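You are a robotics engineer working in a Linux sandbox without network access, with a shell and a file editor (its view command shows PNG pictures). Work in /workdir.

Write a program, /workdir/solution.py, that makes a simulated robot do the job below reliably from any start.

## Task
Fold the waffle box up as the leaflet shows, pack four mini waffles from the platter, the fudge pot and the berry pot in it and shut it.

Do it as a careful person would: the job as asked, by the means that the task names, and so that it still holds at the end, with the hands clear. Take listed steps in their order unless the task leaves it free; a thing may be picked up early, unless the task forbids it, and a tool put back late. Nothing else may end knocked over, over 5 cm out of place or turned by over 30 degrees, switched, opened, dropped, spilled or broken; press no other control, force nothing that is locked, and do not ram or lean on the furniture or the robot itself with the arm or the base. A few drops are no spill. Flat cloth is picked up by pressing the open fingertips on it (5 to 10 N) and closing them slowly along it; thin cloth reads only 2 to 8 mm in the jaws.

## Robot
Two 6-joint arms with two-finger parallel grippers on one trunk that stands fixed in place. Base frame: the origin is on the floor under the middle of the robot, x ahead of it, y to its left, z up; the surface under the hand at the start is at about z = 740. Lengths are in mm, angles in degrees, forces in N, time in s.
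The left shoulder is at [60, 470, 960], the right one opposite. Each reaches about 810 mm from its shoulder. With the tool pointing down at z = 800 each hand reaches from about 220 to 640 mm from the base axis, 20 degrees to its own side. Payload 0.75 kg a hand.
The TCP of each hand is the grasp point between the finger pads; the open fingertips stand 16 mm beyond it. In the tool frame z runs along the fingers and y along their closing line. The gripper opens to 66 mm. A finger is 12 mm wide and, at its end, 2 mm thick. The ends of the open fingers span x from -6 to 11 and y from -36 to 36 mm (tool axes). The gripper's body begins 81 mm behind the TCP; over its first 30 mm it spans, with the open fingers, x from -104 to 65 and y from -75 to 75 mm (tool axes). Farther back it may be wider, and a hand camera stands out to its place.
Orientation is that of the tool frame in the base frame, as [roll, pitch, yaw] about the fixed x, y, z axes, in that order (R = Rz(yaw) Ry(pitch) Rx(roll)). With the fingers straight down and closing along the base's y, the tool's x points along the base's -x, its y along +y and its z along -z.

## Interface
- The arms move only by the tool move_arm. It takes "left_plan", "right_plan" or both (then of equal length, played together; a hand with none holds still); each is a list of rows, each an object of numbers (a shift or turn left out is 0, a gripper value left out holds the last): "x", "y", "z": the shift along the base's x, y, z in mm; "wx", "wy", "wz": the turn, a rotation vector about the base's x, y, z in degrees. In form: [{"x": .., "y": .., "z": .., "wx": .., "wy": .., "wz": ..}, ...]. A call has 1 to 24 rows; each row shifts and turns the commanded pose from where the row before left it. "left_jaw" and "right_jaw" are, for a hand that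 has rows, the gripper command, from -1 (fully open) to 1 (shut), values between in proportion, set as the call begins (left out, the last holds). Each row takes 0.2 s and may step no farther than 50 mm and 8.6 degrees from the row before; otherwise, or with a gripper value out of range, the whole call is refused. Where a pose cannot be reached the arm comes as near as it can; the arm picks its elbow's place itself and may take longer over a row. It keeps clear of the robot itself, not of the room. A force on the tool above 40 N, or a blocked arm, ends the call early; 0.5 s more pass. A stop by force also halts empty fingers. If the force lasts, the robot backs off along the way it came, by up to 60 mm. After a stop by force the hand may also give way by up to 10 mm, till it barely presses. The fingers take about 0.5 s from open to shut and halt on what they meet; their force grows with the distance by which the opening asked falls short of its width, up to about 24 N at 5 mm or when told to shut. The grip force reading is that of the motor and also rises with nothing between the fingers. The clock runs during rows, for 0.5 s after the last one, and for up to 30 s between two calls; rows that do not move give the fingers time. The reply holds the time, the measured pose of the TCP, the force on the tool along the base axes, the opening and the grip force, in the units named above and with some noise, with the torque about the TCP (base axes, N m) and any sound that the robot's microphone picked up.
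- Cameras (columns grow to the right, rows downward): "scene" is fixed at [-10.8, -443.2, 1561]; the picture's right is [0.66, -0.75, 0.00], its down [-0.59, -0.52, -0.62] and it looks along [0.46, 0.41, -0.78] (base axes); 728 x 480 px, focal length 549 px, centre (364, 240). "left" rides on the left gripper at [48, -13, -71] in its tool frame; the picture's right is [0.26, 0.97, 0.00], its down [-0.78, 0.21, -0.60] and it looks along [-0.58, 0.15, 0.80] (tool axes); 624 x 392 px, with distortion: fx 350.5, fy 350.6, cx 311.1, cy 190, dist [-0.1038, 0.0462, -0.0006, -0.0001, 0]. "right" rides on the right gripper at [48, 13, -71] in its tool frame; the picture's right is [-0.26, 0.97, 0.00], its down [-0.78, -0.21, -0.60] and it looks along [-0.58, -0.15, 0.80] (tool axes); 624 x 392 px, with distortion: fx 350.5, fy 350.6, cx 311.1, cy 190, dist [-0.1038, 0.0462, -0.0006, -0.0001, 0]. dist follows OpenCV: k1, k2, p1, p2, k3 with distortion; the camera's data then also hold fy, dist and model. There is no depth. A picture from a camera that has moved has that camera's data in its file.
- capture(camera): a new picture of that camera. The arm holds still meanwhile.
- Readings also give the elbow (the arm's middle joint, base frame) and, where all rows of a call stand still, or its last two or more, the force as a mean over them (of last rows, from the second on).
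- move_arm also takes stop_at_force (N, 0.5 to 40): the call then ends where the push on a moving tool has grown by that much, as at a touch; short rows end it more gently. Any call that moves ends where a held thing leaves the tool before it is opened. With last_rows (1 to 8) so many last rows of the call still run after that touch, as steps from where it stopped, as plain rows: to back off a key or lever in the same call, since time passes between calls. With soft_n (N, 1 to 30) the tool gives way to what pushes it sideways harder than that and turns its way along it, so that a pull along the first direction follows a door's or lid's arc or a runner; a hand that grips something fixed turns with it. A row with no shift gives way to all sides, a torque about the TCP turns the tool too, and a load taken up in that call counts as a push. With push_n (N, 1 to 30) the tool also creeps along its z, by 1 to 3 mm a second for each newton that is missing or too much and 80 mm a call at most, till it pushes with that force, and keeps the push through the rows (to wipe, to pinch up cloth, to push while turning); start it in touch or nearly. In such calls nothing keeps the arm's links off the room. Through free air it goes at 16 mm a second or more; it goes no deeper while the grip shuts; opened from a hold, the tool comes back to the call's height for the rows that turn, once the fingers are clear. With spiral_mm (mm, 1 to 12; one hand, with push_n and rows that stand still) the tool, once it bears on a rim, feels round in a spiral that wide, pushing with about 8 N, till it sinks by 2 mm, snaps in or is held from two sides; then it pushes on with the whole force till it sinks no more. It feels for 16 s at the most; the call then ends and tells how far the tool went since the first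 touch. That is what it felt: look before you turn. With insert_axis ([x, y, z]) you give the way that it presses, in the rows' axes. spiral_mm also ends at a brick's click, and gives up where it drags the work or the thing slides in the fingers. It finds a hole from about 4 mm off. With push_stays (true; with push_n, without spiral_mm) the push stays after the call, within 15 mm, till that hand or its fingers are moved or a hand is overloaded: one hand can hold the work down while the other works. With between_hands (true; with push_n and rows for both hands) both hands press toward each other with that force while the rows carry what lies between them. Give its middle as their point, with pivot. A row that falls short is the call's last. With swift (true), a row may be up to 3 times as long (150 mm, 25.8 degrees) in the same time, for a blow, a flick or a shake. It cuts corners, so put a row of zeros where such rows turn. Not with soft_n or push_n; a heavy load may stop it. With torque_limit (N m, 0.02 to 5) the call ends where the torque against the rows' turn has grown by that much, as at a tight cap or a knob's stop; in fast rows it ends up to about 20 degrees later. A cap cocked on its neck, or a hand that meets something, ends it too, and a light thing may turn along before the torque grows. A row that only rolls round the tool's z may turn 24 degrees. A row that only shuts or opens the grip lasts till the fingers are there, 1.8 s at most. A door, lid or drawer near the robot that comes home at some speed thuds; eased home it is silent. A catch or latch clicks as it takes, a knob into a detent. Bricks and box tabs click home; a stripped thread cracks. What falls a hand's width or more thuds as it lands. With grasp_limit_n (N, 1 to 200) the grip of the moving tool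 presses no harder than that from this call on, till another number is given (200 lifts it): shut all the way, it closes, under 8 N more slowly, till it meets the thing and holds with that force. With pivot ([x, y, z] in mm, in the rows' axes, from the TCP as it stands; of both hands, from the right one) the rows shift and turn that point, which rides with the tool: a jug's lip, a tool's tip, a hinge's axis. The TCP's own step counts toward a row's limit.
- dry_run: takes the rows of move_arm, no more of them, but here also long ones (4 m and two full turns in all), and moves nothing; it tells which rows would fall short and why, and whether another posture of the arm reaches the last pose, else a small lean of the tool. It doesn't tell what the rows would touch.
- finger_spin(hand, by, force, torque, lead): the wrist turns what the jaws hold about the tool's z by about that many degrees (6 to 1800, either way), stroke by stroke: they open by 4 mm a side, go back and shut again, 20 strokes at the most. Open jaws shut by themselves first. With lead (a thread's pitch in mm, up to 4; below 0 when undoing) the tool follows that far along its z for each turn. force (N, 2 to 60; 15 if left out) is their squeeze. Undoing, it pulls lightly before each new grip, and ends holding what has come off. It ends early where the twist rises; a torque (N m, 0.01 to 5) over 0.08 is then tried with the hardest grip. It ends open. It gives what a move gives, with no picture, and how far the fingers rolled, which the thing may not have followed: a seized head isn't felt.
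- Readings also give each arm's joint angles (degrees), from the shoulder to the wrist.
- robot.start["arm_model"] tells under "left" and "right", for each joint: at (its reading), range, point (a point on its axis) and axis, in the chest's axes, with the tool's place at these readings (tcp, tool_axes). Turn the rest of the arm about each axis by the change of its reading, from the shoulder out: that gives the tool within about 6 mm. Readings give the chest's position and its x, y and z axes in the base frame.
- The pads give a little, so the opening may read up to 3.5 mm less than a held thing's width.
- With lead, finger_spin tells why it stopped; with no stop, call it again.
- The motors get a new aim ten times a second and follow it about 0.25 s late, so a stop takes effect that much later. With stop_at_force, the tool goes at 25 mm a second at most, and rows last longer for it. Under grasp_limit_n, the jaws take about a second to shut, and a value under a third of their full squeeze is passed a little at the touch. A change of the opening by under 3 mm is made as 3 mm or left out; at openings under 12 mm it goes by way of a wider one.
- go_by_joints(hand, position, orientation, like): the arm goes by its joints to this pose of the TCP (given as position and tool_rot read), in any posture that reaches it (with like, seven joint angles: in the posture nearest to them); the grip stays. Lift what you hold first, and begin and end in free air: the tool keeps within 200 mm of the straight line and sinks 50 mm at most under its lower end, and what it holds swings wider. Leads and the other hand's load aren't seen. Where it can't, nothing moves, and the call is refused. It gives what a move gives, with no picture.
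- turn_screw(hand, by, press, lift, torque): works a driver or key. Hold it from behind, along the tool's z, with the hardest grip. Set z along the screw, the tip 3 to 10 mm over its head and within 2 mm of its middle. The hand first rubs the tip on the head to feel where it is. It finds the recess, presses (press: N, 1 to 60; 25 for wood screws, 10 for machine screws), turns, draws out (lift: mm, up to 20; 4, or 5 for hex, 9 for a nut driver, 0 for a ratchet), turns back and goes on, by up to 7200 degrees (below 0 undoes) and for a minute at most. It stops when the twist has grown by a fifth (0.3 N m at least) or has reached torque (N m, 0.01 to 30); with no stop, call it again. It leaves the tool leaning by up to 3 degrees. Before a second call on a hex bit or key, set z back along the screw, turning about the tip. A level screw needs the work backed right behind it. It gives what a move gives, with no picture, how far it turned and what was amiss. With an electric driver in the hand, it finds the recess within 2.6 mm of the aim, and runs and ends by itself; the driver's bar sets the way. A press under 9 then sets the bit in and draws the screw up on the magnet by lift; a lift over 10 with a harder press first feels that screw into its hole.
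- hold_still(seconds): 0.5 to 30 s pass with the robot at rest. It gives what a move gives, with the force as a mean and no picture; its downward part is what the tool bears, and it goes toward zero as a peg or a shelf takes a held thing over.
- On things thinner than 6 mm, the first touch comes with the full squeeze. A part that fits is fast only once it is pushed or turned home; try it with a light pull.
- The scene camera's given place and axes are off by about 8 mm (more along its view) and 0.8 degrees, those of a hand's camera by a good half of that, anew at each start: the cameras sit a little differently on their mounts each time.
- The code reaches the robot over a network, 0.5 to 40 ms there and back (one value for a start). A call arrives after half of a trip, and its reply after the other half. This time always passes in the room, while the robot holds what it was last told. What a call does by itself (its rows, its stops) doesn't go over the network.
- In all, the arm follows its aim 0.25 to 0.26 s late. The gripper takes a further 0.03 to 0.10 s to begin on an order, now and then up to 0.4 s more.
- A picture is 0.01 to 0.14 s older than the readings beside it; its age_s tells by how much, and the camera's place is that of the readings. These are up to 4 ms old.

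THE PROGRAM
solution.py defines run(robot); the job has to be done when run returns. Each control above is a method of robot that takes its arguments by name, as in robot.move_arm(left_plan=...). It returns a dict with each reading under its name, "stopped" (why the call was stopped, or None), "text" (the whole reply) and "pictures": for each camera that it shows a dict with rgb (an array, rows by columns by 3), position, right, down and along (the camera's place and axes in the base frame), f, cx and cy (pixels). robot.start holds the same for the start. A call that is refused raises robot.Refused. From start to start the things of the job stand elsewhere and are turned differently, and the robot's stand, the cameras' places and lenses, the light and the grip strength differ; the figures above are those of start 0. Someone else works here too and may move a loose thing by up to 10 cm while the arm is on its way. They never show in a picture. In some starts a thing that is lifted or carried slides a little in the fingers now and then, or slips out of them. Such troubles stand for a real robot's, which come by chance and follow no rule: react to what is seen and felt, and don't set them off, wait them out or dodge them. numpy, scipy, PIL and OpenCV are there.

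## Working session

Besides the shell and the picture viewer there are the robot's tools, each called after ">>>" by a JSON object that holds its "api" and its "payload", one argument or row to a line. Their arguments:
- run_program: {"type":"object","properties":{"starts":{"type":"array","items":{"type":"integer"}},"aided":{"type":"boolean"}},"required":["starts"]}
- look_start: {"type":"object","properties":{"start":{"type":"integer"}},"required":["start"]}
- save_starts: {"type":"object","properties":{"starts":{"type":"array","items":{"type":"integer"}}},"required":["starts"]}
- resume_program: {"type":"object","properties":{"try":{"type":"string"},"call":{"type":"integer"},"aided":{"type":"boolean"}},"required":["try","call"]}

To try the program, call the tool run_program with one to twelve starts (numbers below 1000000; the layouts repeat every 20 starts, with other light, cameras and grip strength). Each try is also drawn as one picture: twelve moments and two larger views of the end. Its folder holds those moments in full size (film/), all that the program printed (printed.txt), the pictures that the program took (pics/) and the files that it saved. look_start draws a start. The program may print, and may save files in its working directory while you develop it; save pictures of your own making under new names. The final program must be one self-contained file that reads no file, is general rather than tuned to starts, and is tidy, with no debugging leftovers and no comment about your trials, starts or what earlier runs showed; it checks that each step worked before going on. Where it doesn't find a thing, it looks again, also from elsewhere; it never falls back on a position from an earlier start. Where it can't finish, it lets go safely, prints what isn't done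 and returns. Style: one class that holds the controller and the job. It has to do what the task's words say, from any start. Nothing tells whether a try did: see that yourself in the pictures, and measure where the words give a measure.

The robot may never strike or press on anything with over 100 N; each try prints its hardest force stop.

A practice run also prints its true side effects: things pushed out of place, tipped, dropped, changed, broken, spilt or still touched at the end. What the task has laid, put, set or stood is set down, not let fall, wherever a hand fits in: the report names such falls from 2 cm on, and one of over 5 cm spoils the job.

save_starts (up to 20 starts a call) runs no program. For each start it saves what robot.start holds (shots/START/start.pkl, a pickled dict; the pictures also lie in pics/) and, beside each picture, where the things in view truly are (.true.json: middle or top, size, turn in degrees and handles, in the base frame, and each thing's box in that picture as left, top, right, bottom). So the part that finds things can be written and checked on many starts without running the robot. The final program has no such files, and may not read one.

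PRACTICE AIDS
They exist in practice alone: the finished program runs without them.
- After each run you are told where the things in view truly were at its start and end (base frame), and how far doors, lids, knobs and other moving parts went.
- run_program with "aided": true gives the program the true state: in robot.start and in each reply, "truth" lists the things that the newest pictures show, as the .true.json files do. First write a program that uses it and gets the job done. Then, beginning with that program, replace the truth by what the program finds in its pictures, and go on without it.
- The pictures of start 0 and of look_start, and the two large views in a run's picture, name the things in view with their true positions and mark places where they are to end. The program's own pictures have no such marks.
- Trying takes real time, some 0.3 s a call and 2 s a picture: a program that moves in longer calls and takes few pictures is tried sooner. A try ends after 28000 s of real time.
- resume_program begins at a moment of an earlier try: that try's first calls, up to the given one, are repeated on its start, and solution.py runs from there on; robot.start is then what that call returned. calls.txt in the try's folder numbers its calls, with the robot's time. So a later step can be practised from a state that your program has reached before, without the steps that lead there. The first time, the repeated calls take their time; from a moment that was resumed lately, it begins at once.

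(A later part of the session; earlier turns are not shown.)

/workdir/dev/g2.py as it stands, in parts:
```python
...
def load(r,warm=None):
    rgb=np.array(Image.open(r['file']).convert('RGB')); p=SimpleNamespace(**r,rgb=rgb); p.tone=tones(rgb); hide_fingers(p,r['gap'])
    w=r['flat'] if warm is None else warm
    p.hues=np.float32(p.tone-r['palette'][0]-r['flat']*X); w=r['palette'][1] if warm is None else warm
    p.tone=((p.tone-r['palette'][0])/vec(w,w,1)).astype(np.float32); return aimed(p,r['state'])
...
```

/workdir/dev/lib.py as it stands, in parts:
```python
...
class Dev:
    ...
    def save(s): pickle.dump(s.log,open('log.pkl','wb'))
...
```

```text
truly, parts that move: waffle box left front ear turns from 90 (shut) to 0 (open) degrees: -0 at the start, -16.4 to 147.6 on the way, 89.6 at the end; waffle box front wall turns from 90 (shut) to 0 (open) degrees: -0 at the start, -0.2 to 90.7 on the way, 89.4 at the end; waffle box left side turns from 90 (shut) to 0 (open) degrees: 0 at the start, 0 to 143.4 on the way, 90.4 at the end; waffle box wall top turns from 90 (shut) to 0 (open) degrees: -0 at the start, -0 to 97.2 on the way, 89.4 at the end; waffle box inner wall turns from 90 (shut) to 0 (open) degrees: 0 at the start, 0 to 101.8 on the way, 89.8 at the end; waffle box right front ear turns from 90 (shut) to 0 (open) degrees: -0 at the start, -19.6 to 146.3 on the way, 89.6 at the end; waffle box left back ear turns from 90 (shut) to 0 (open) degrees: 0 at the start, -16.7 to 146.1 on the way, 90 at the end; waffle box left lid wing turns from 90 (shut) to 0 (open) degrees: 0 at the start, -2.2 to 150.7 on the way, 89.5 at the end
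The box is folded, packed and shut.

start 1034: the program ran to its end; ended at 1537 s after 869 calls; force stops 0; side effects: none; picture: runs/128_start1034/film.png
truly, at the start (base frame, mm): waffle box middle [436.0, 101.0, 741.0], turned -7.0 degrees; mini waffle middle [437.0, -352.0, 758.0], turned -81.0 degrees; waffle box inside top [437.0, 102.0, 743.0], turned -7.0 degrees; mini waffle middle [521.0, -334.0, 758.0], turned -75.0 degrees; mini waffle middle [419.0, -270.0, 758.0], turned -76.0 degrees; mini waffle middle [503.0, -252.0, 758.0], turned -80.0 degrees; fudge pot middle [587.0, -234.0, 764.0], turned -69.0 degrees; berry pot middle [605.0, -316.0, 764.0], turned -89.0 degrees; waffle box left front ear middle [306.0, -7.0, 741.0], turned to -0.0 degrees (shut 90.0, open 0.0); waffle box front wall middle [422.0, -21.0, 741.0], turned to -0.0 degrees (shut 90.0, open 0.0); waffle box wall top middle [418.0, -49.0, 741.0], turned to -0.0 degrees (shut 90.0, open 0.0); waffle box left side middle [320.0, 115.0, 741.0], turned to 0.0 degrees (shut 90.0, open 0.0); waffle box inner wall middle [415.0, -78.0, 741.0], turned to 0.0 degrees (shut 90.0, open 0.0); platter middle [511.0, -293.0, 744.0], turned -78.0 degrees; waffle box right front ear middle [538.0, -35.0, 741.0], turned to -0.0 degrees (shut 90.0, open 0.0); waffle box right side middle [553.0, 87.0, 741.0], turned to 0.0 degrees (shut 90.0, open 0.0)
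truly, at the end (base frame, mm): waffle box middle [363.0, -28.0, 741.0], turned 5.0 degrees; waffle box inside top [363.0, -26.0, 743.0], turned 5.0 degrees; platter middle [511.0, -293.0, 744.0], turned -78.0 degrees; waffle box wall top middle [371.0, -121.0, 793.0], turned to 86.4 degrees (shut 90.0, open 0.0); waffle box front wall middle [371.0, -124.0, 767.0], turned to 89.5 degrees (shut 90.0, open 0.0); waffle box inner wall middle [370.0, -117.0, 768.0], turned to 92.8 degrees (shut 90.0, open 0.0); waffle box back wall middle [356.0, 70.0, 767.0], turned to 87.6 degrees (shut 90.0, open 0.0); waffle box lid middle [363.0, -20.0, 790.0], turned to 94.2 degrees (shut 90.0, open 0.0); waffle box left side middle [273.0, -35.0, 767.0], turned to 91.0 degrees (shut 90.0, open 0.0); waffle box left lid wing middle [276.0, -30.0, 769.0], turned to 89.2 degrees (shut 90.0, open 0.0)
truly, parts that move: waffle box left front ear turns from 90 (shut) to 0 (open) degrees: -0 at the start, -17.4 to 146.7 on the way, 89.6 at the end; waffle box front wall turns from 90 (shut) to 0 (open) degrees: -0 at the start, -0.2 to 90.7 on the way, 89.5 at the end; waffle box wall top turns from 90 (shut) to 0 (open) degrees: -0 at the start, -0 to 97.3 on the way, 86.4 at the end; waffle box left side turns from 90 (shut) to 0 (open) degrees: 0 at the start, 0 to 143.8 on the way, 91 at the end; waffle box inner wall turns from 90 (shut) to 0 (open) degrees: 0 at the start, 0 to 109.7 on the way, 92.8 at the end; waffle box right front ear turns from 90 (shut) to 0 (open) degrees: -0 at the start, -17.1 to 146.8 on the way, 89.6 at the end; waffle box right side turns from 90 (shut) to 0 (open) degrees: 0 at the start, 0 to 143.7 on the way, 89.9 at the end; waffle box left lid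 wing turns from 90 (shut) to 0 (open) degrees: 0 at the start, -1.4 to 150 on the way, 89.2 at the end
The box is folded, packed and shut.

start 1035: the program ran to its end; ended at 1515 s after 863 calls; force stops 0; side effects: none; picture: runs/128_start1035/film.png
truly, at the start (base frame, mm): waffle box middle [442.0, 75.0, 741.0], turned 2.0 degrees; mini waffle middle [392.0, -329.0, 758.0], turned -98.0 degrees; waffle box inside top [442.0, 77.0, 743.0], turned 2.0 degrees; mini waffle middle [477.0, -337.0, 758.0], turned -92.0 degrees; mini waffle middle [399.0, -245.0, 758.0], turned -93.0 degrees; mini waffle middle [485.0, -253.0, 758.0], turned -97.0 degrees; fudge pot middle [571.0, -261.0, 764.0], turned -86.0 degrees; berry pot middle [563.0, -345.0, 764.0], turned -106.0 degrees; platter middle [480.0, -295.0, 744.0], turned -95.0 degrees; waffle box left front ear middle [330.0, -52.0, 741.0], turned to -0.0 degrees (shut 90.0, open 0.0); waffle box left side middle [325.0, 70.0, 741.0], turned to 0.0 degrees (shut 90.0, open 0.0); waffle box front wall middle [446.0, -47.0, 741.0], turned to -0.0 degrees (shut 90.0, open 0.0); waffle box wall top middle [448.0, -76.0, 741.0], turned to -0.0 degrees (shut 90.0, open 0.0); waffle box inner wall middle [449.0, -105.0, 741.0], turned to 0.0 degrees (shut 90.0, open 0.0); waffle box left back ear middle [320.0, 192.0, 741.0], turned to 0.0 degrees (shut 90.0, open 0.0); waffle box back wall middle [437.0, 197.0, 741.0], turned to -0.0 degrees (shut 90.0, open 0.0)
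truly, at the end (base frame, mm): waffle box middle [360.0, -30.0, 741.0], turned 4.0 degrees; platter middle [480.0, -295.0, 744.0], turned -95.0 degrees; waffle box wall top middle [366.0, -123.0, 793.0], turned to 87.8 degrees (shut 90.0, open 0.0); waffle box front wall middle [367.0, -127.0, 767.0], turned to 89.4 degrees (shut 90.0, open 0.0); waffle box inner wall middle [366.0, -119.0, 768.0], turned to 91.4 degrees (shut 90.0, open 0.0); waffle box back wall middle [353.0, 68.0, 767.0], turned to 87.5 degrees (shut 90.0, open 0.0); waffle box lid middle [360.0, -23.0, 792.0], turned to 92.6 degrees (shut 90.0, open 0.0); waffle box left side middle [269.0, -36.0, 767.0], turned to 89.9 degrees (shut 90.0, open 0.0); waffle box left lid wing middle [273.0, -32.0, 772.0], turned to 89.7 degrees (shut 90.0, open 0.0)
truly, parts that move: waffle box left front ear turns from 90 (shut) to 0 (open) degrees: -0 at the start, -18.6 to 147.1 on the way, 89.6 at the end; waffle box left side turns from 90 (shut) to 0 (open) degrees: 0 at the start, 0 to 144.3 on the way, 89.9 at the end; waffle box front wall turns from 90 (shut) to 0 (open) degrees: -0 at the start, -0.2 to 90.7 on the way, 89.4 at the end; waffle box wall top turns from 90 (shut) to 0 (open) degrees: -0 at the start, -0 to 98.4 on the way, 87.8 at the end; waffle box inner wall turns from 90 (shut) to 0 (open) degrees: 0 at the start, -1.4 to 108.7 on the way, 91.4 at the end; waffle box left back ear turns from 90 (shut) to 0 (open) degrees: 0 at the start, -18.9 to 147.7 on the way, 90 at the end; waffle box back wall turns from 90 (shut) to 0 (open) degrees: -0 at the start, -1.1 to 90.5 on the way, 87.5 at the end; waffle box left lid wing turns from 90 (shut) to 0 (open) degrees: 0 at the start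, -3 to 151 on the way, 89.7 at the end
The box is folded, packed and shut.
```

```bash
cd /workdir && cmp solution.py /tmp/solution_128.py && echo "final in place"; ls runs/128_start1024/film; ls runs/128_start1024/pics | sort -n | tail -24 | tr '\n' ' '; python3 - <<'E'
import glob,json,numpy as np,cv2
from PIL import Image
tiles=[]
for n in range(1024,1036):
    fs=sorted(glob.glob(f'/workdir/runs/128_start{n}/pics/*_right.json'),key=lambda f:int(f.split('/')[-1].split('_')[0]))
    pick=None
    for f in fs:
        d=json.load(open(f)); p=d['position']
        if abs(p[0]-295)<25 and abs(p[1]+8)<25 and 985<p[2]<1030: pick=f
    im=np.array(Image.open(pick.replace('.json','.png')).convert('RGB'))[:, 80:580].copy()
    cv2.putText(im,str(n),(5,22),0,.8,(255,255,0),2); tiles.append(im)
Image.fromarray(np.vstack([np.hstack(tiles[i:i+4]) for i in (0,4,8)])).save('/tmp/m.png')
E
```

```text
final in place
00_0s.png
01_85s.png
02_239s.png
03_508s.png
04_658s.png
05_835s.png
06_968s.png
07_1067s.png
08_1177s.png
09_1311s.png
10_1445s.png
11_1572s.png
815_right.json 815_right.png 817_right.json 817_right.png 820_right.json 820_right.png 840_right.json 840_right.png 844_scene.json 844_scene.png 871_scene.json 871_scene.png 872_right.json 872_right.png 874_scene.json 874_scene.png 875_right.json 875_right.png 894_scene.json 894_scene.png 895_right.json 895_right.png 916_left.json 916_left.png 
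```

View /tmp/m.png

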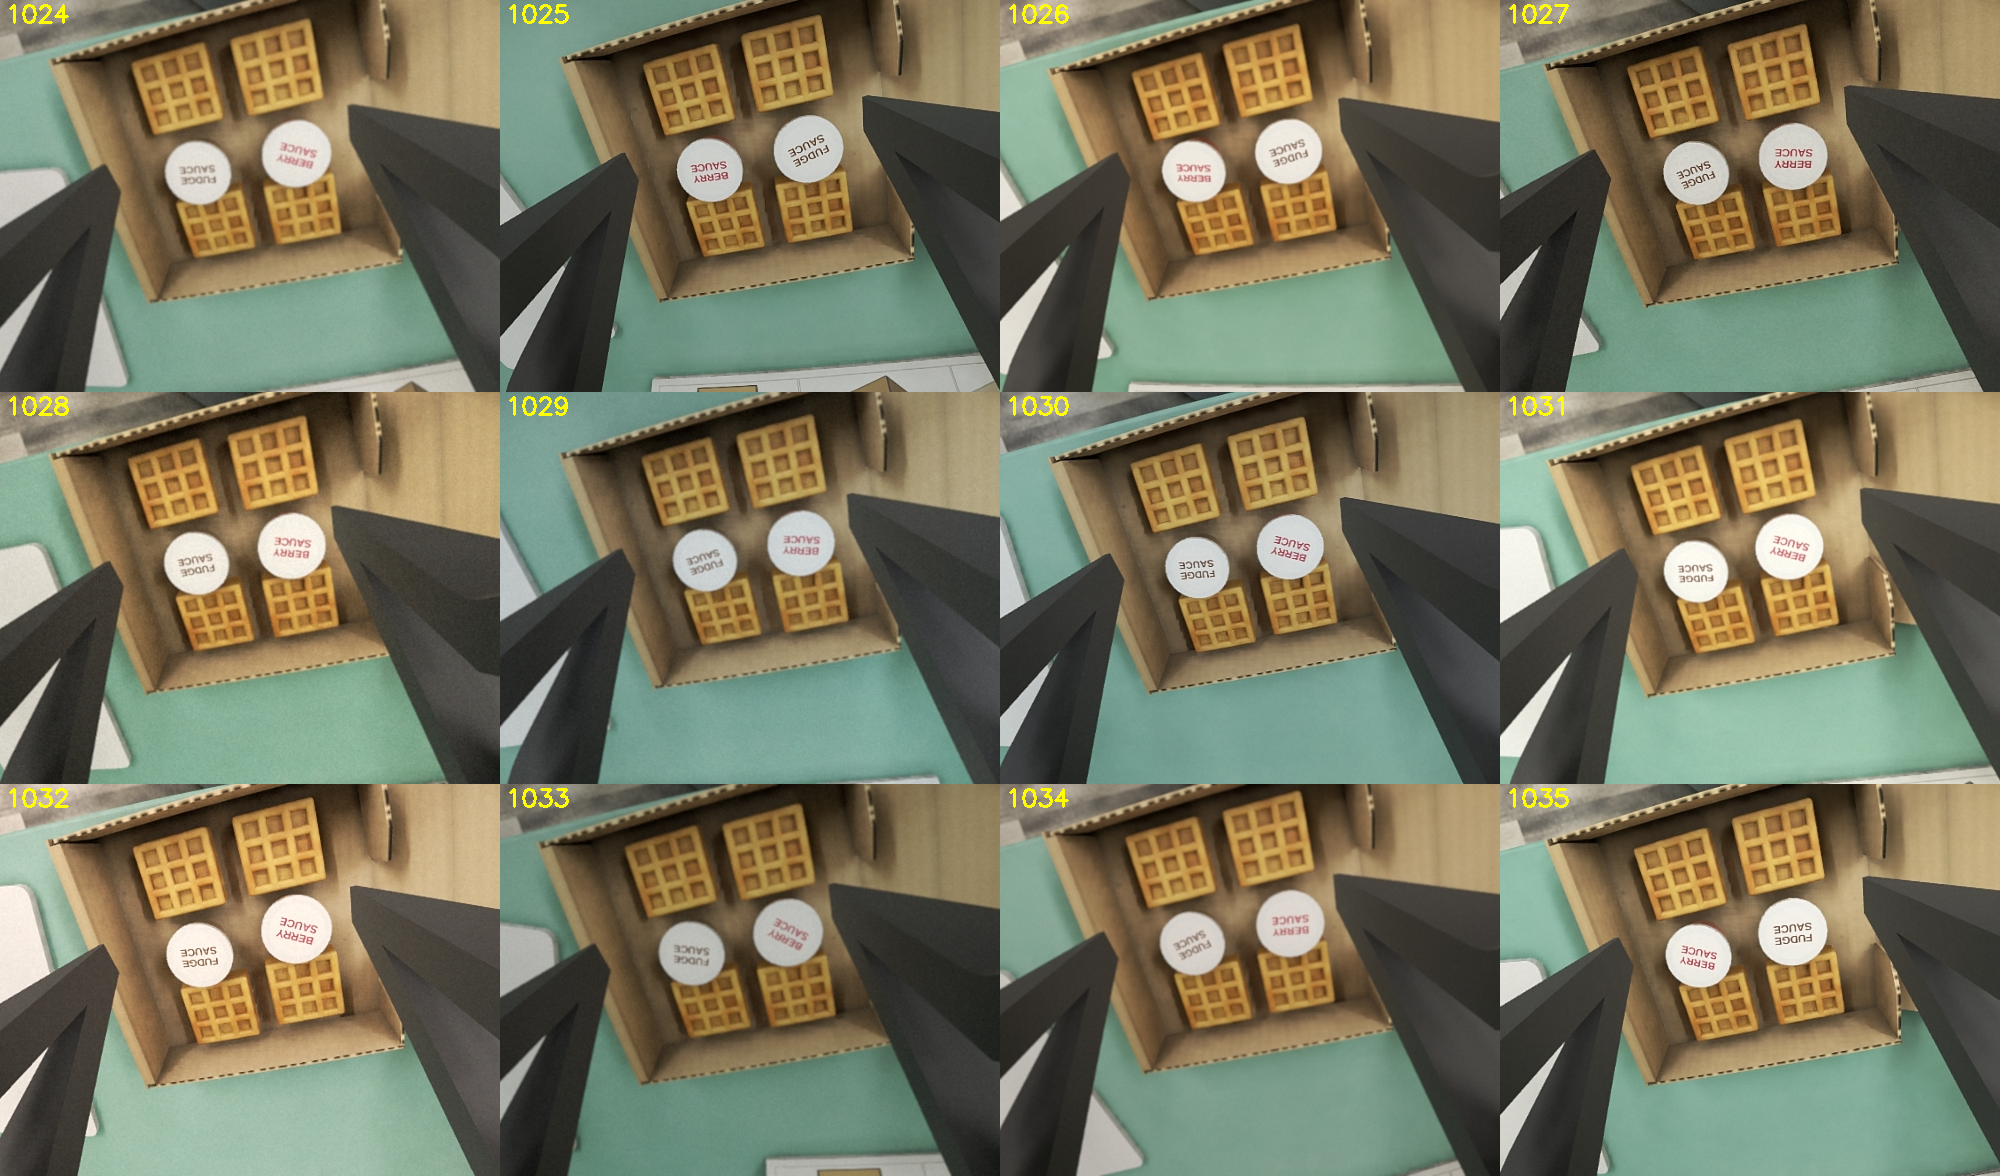

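View /workdir/runs/128_start1031/film.png

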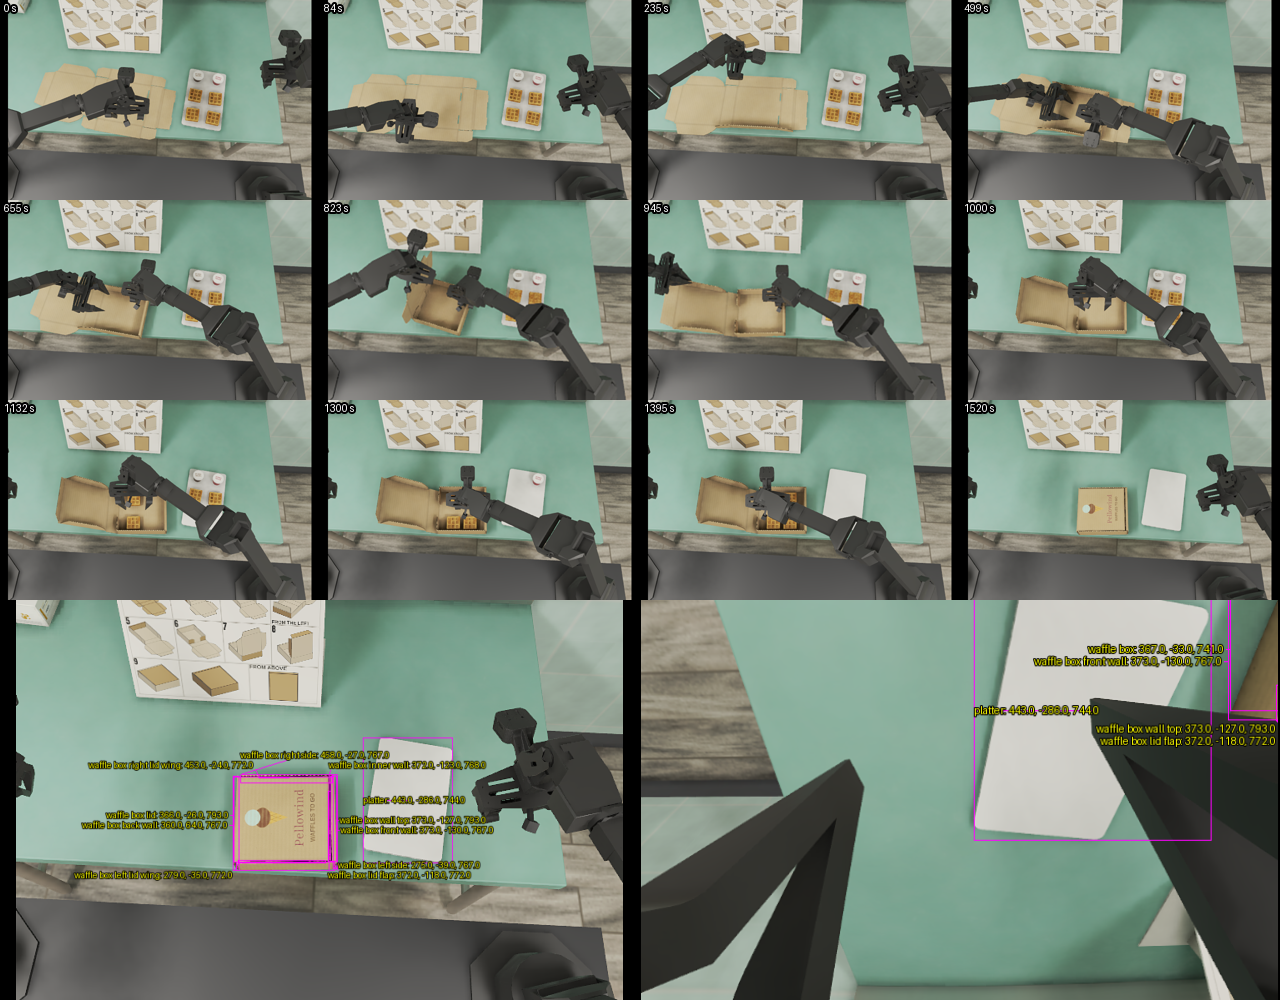

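```bash
cd /workdir && python3 - <<'E'
import glob,json,numpy as np,cv2
from PIL import Image
for n in (1030,1031):
    fs=sorted(glob.glob(f'/workdir/runs/128_start{n}/pics/*_right.json'),key=lambda f:int(f.split('/')[-1].split('_')[0]))
    o=[]
    for f in fs:
        p=json.load(open(f))['position']; k=int(f.split('/')[-1].split('_')[0])
        if p[1]<-170 and k>450: o.append(f"{k}:{p[0]:.0f},{p[1]:.0f},{p[2]:.0f}")
    print(n,*o)
E
```

```text
1030 518:269,-326,1059 521:246,-232,890 523:279,-241,864 542:283,-239,830 576:268,-322,1060 579:238,-311,891 581:272,-316,865 597:268,-327,1059 600:262,-256,890 602:295,-264,864 621:297,-265,829 655:268,-326,1057 658:324,-332,888 660:354,-335,862 679:358,-335,828 711:267,-322,1060 714:335,-242,890 716:367,-248,862 735:370,-247,830 768:266,-325,1058 771:416,-286,895 791:452,-281,835 825:268,-325,1059 828:406,-371,894 848:440,-364,834 882:340,-220,952 902:341,-238,953
1031 492:268,-327,1057 495:268,-211,886 497:300,-218,861 516:301,-218,826 550:266,-327,1060 553:258,-289,888 555:288,-298,860 574:290,-297,827 607:265,-326,1059 610:341,-308,890 612:373,-314,862 631:373,-314,828 664:265,-325,1058 667:353,-216,890 669:385,-224,862 688:386,-226,827 721:266,-324,1059 724:432,-261,895 744:465,-258,834 776:265,-326,1061 779:420,-344,895 800:264,-325,1060 803:421,-343,895 823:454,-341,834 857:335,-219,953 875:335,-238,953
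```

```bash
cd /workdir && python3 - <<'E'
import numpy as np,cv2
from PIL import Image
T=[]
for n,k in ((1030,576),(1030,579),(1030,581),(1030,597),(1031,776),(1031,779),(1031,800),(1031,803)):
    im=np.array(Image.open(f'runs/128_start{n}/pics/{k}_right.png').convert('RGB').resize((468,294))).copy(); cv2.putText(im,f'{n} {k}',(5,20),0,.6,(255,255,0),2); T.append(im)
Image.fromarray(np.vstack([np.hstack(T[:4]),np.hstack(T[4:])])).save('/tmp/m.png')
E
```

```text
(no output)
```

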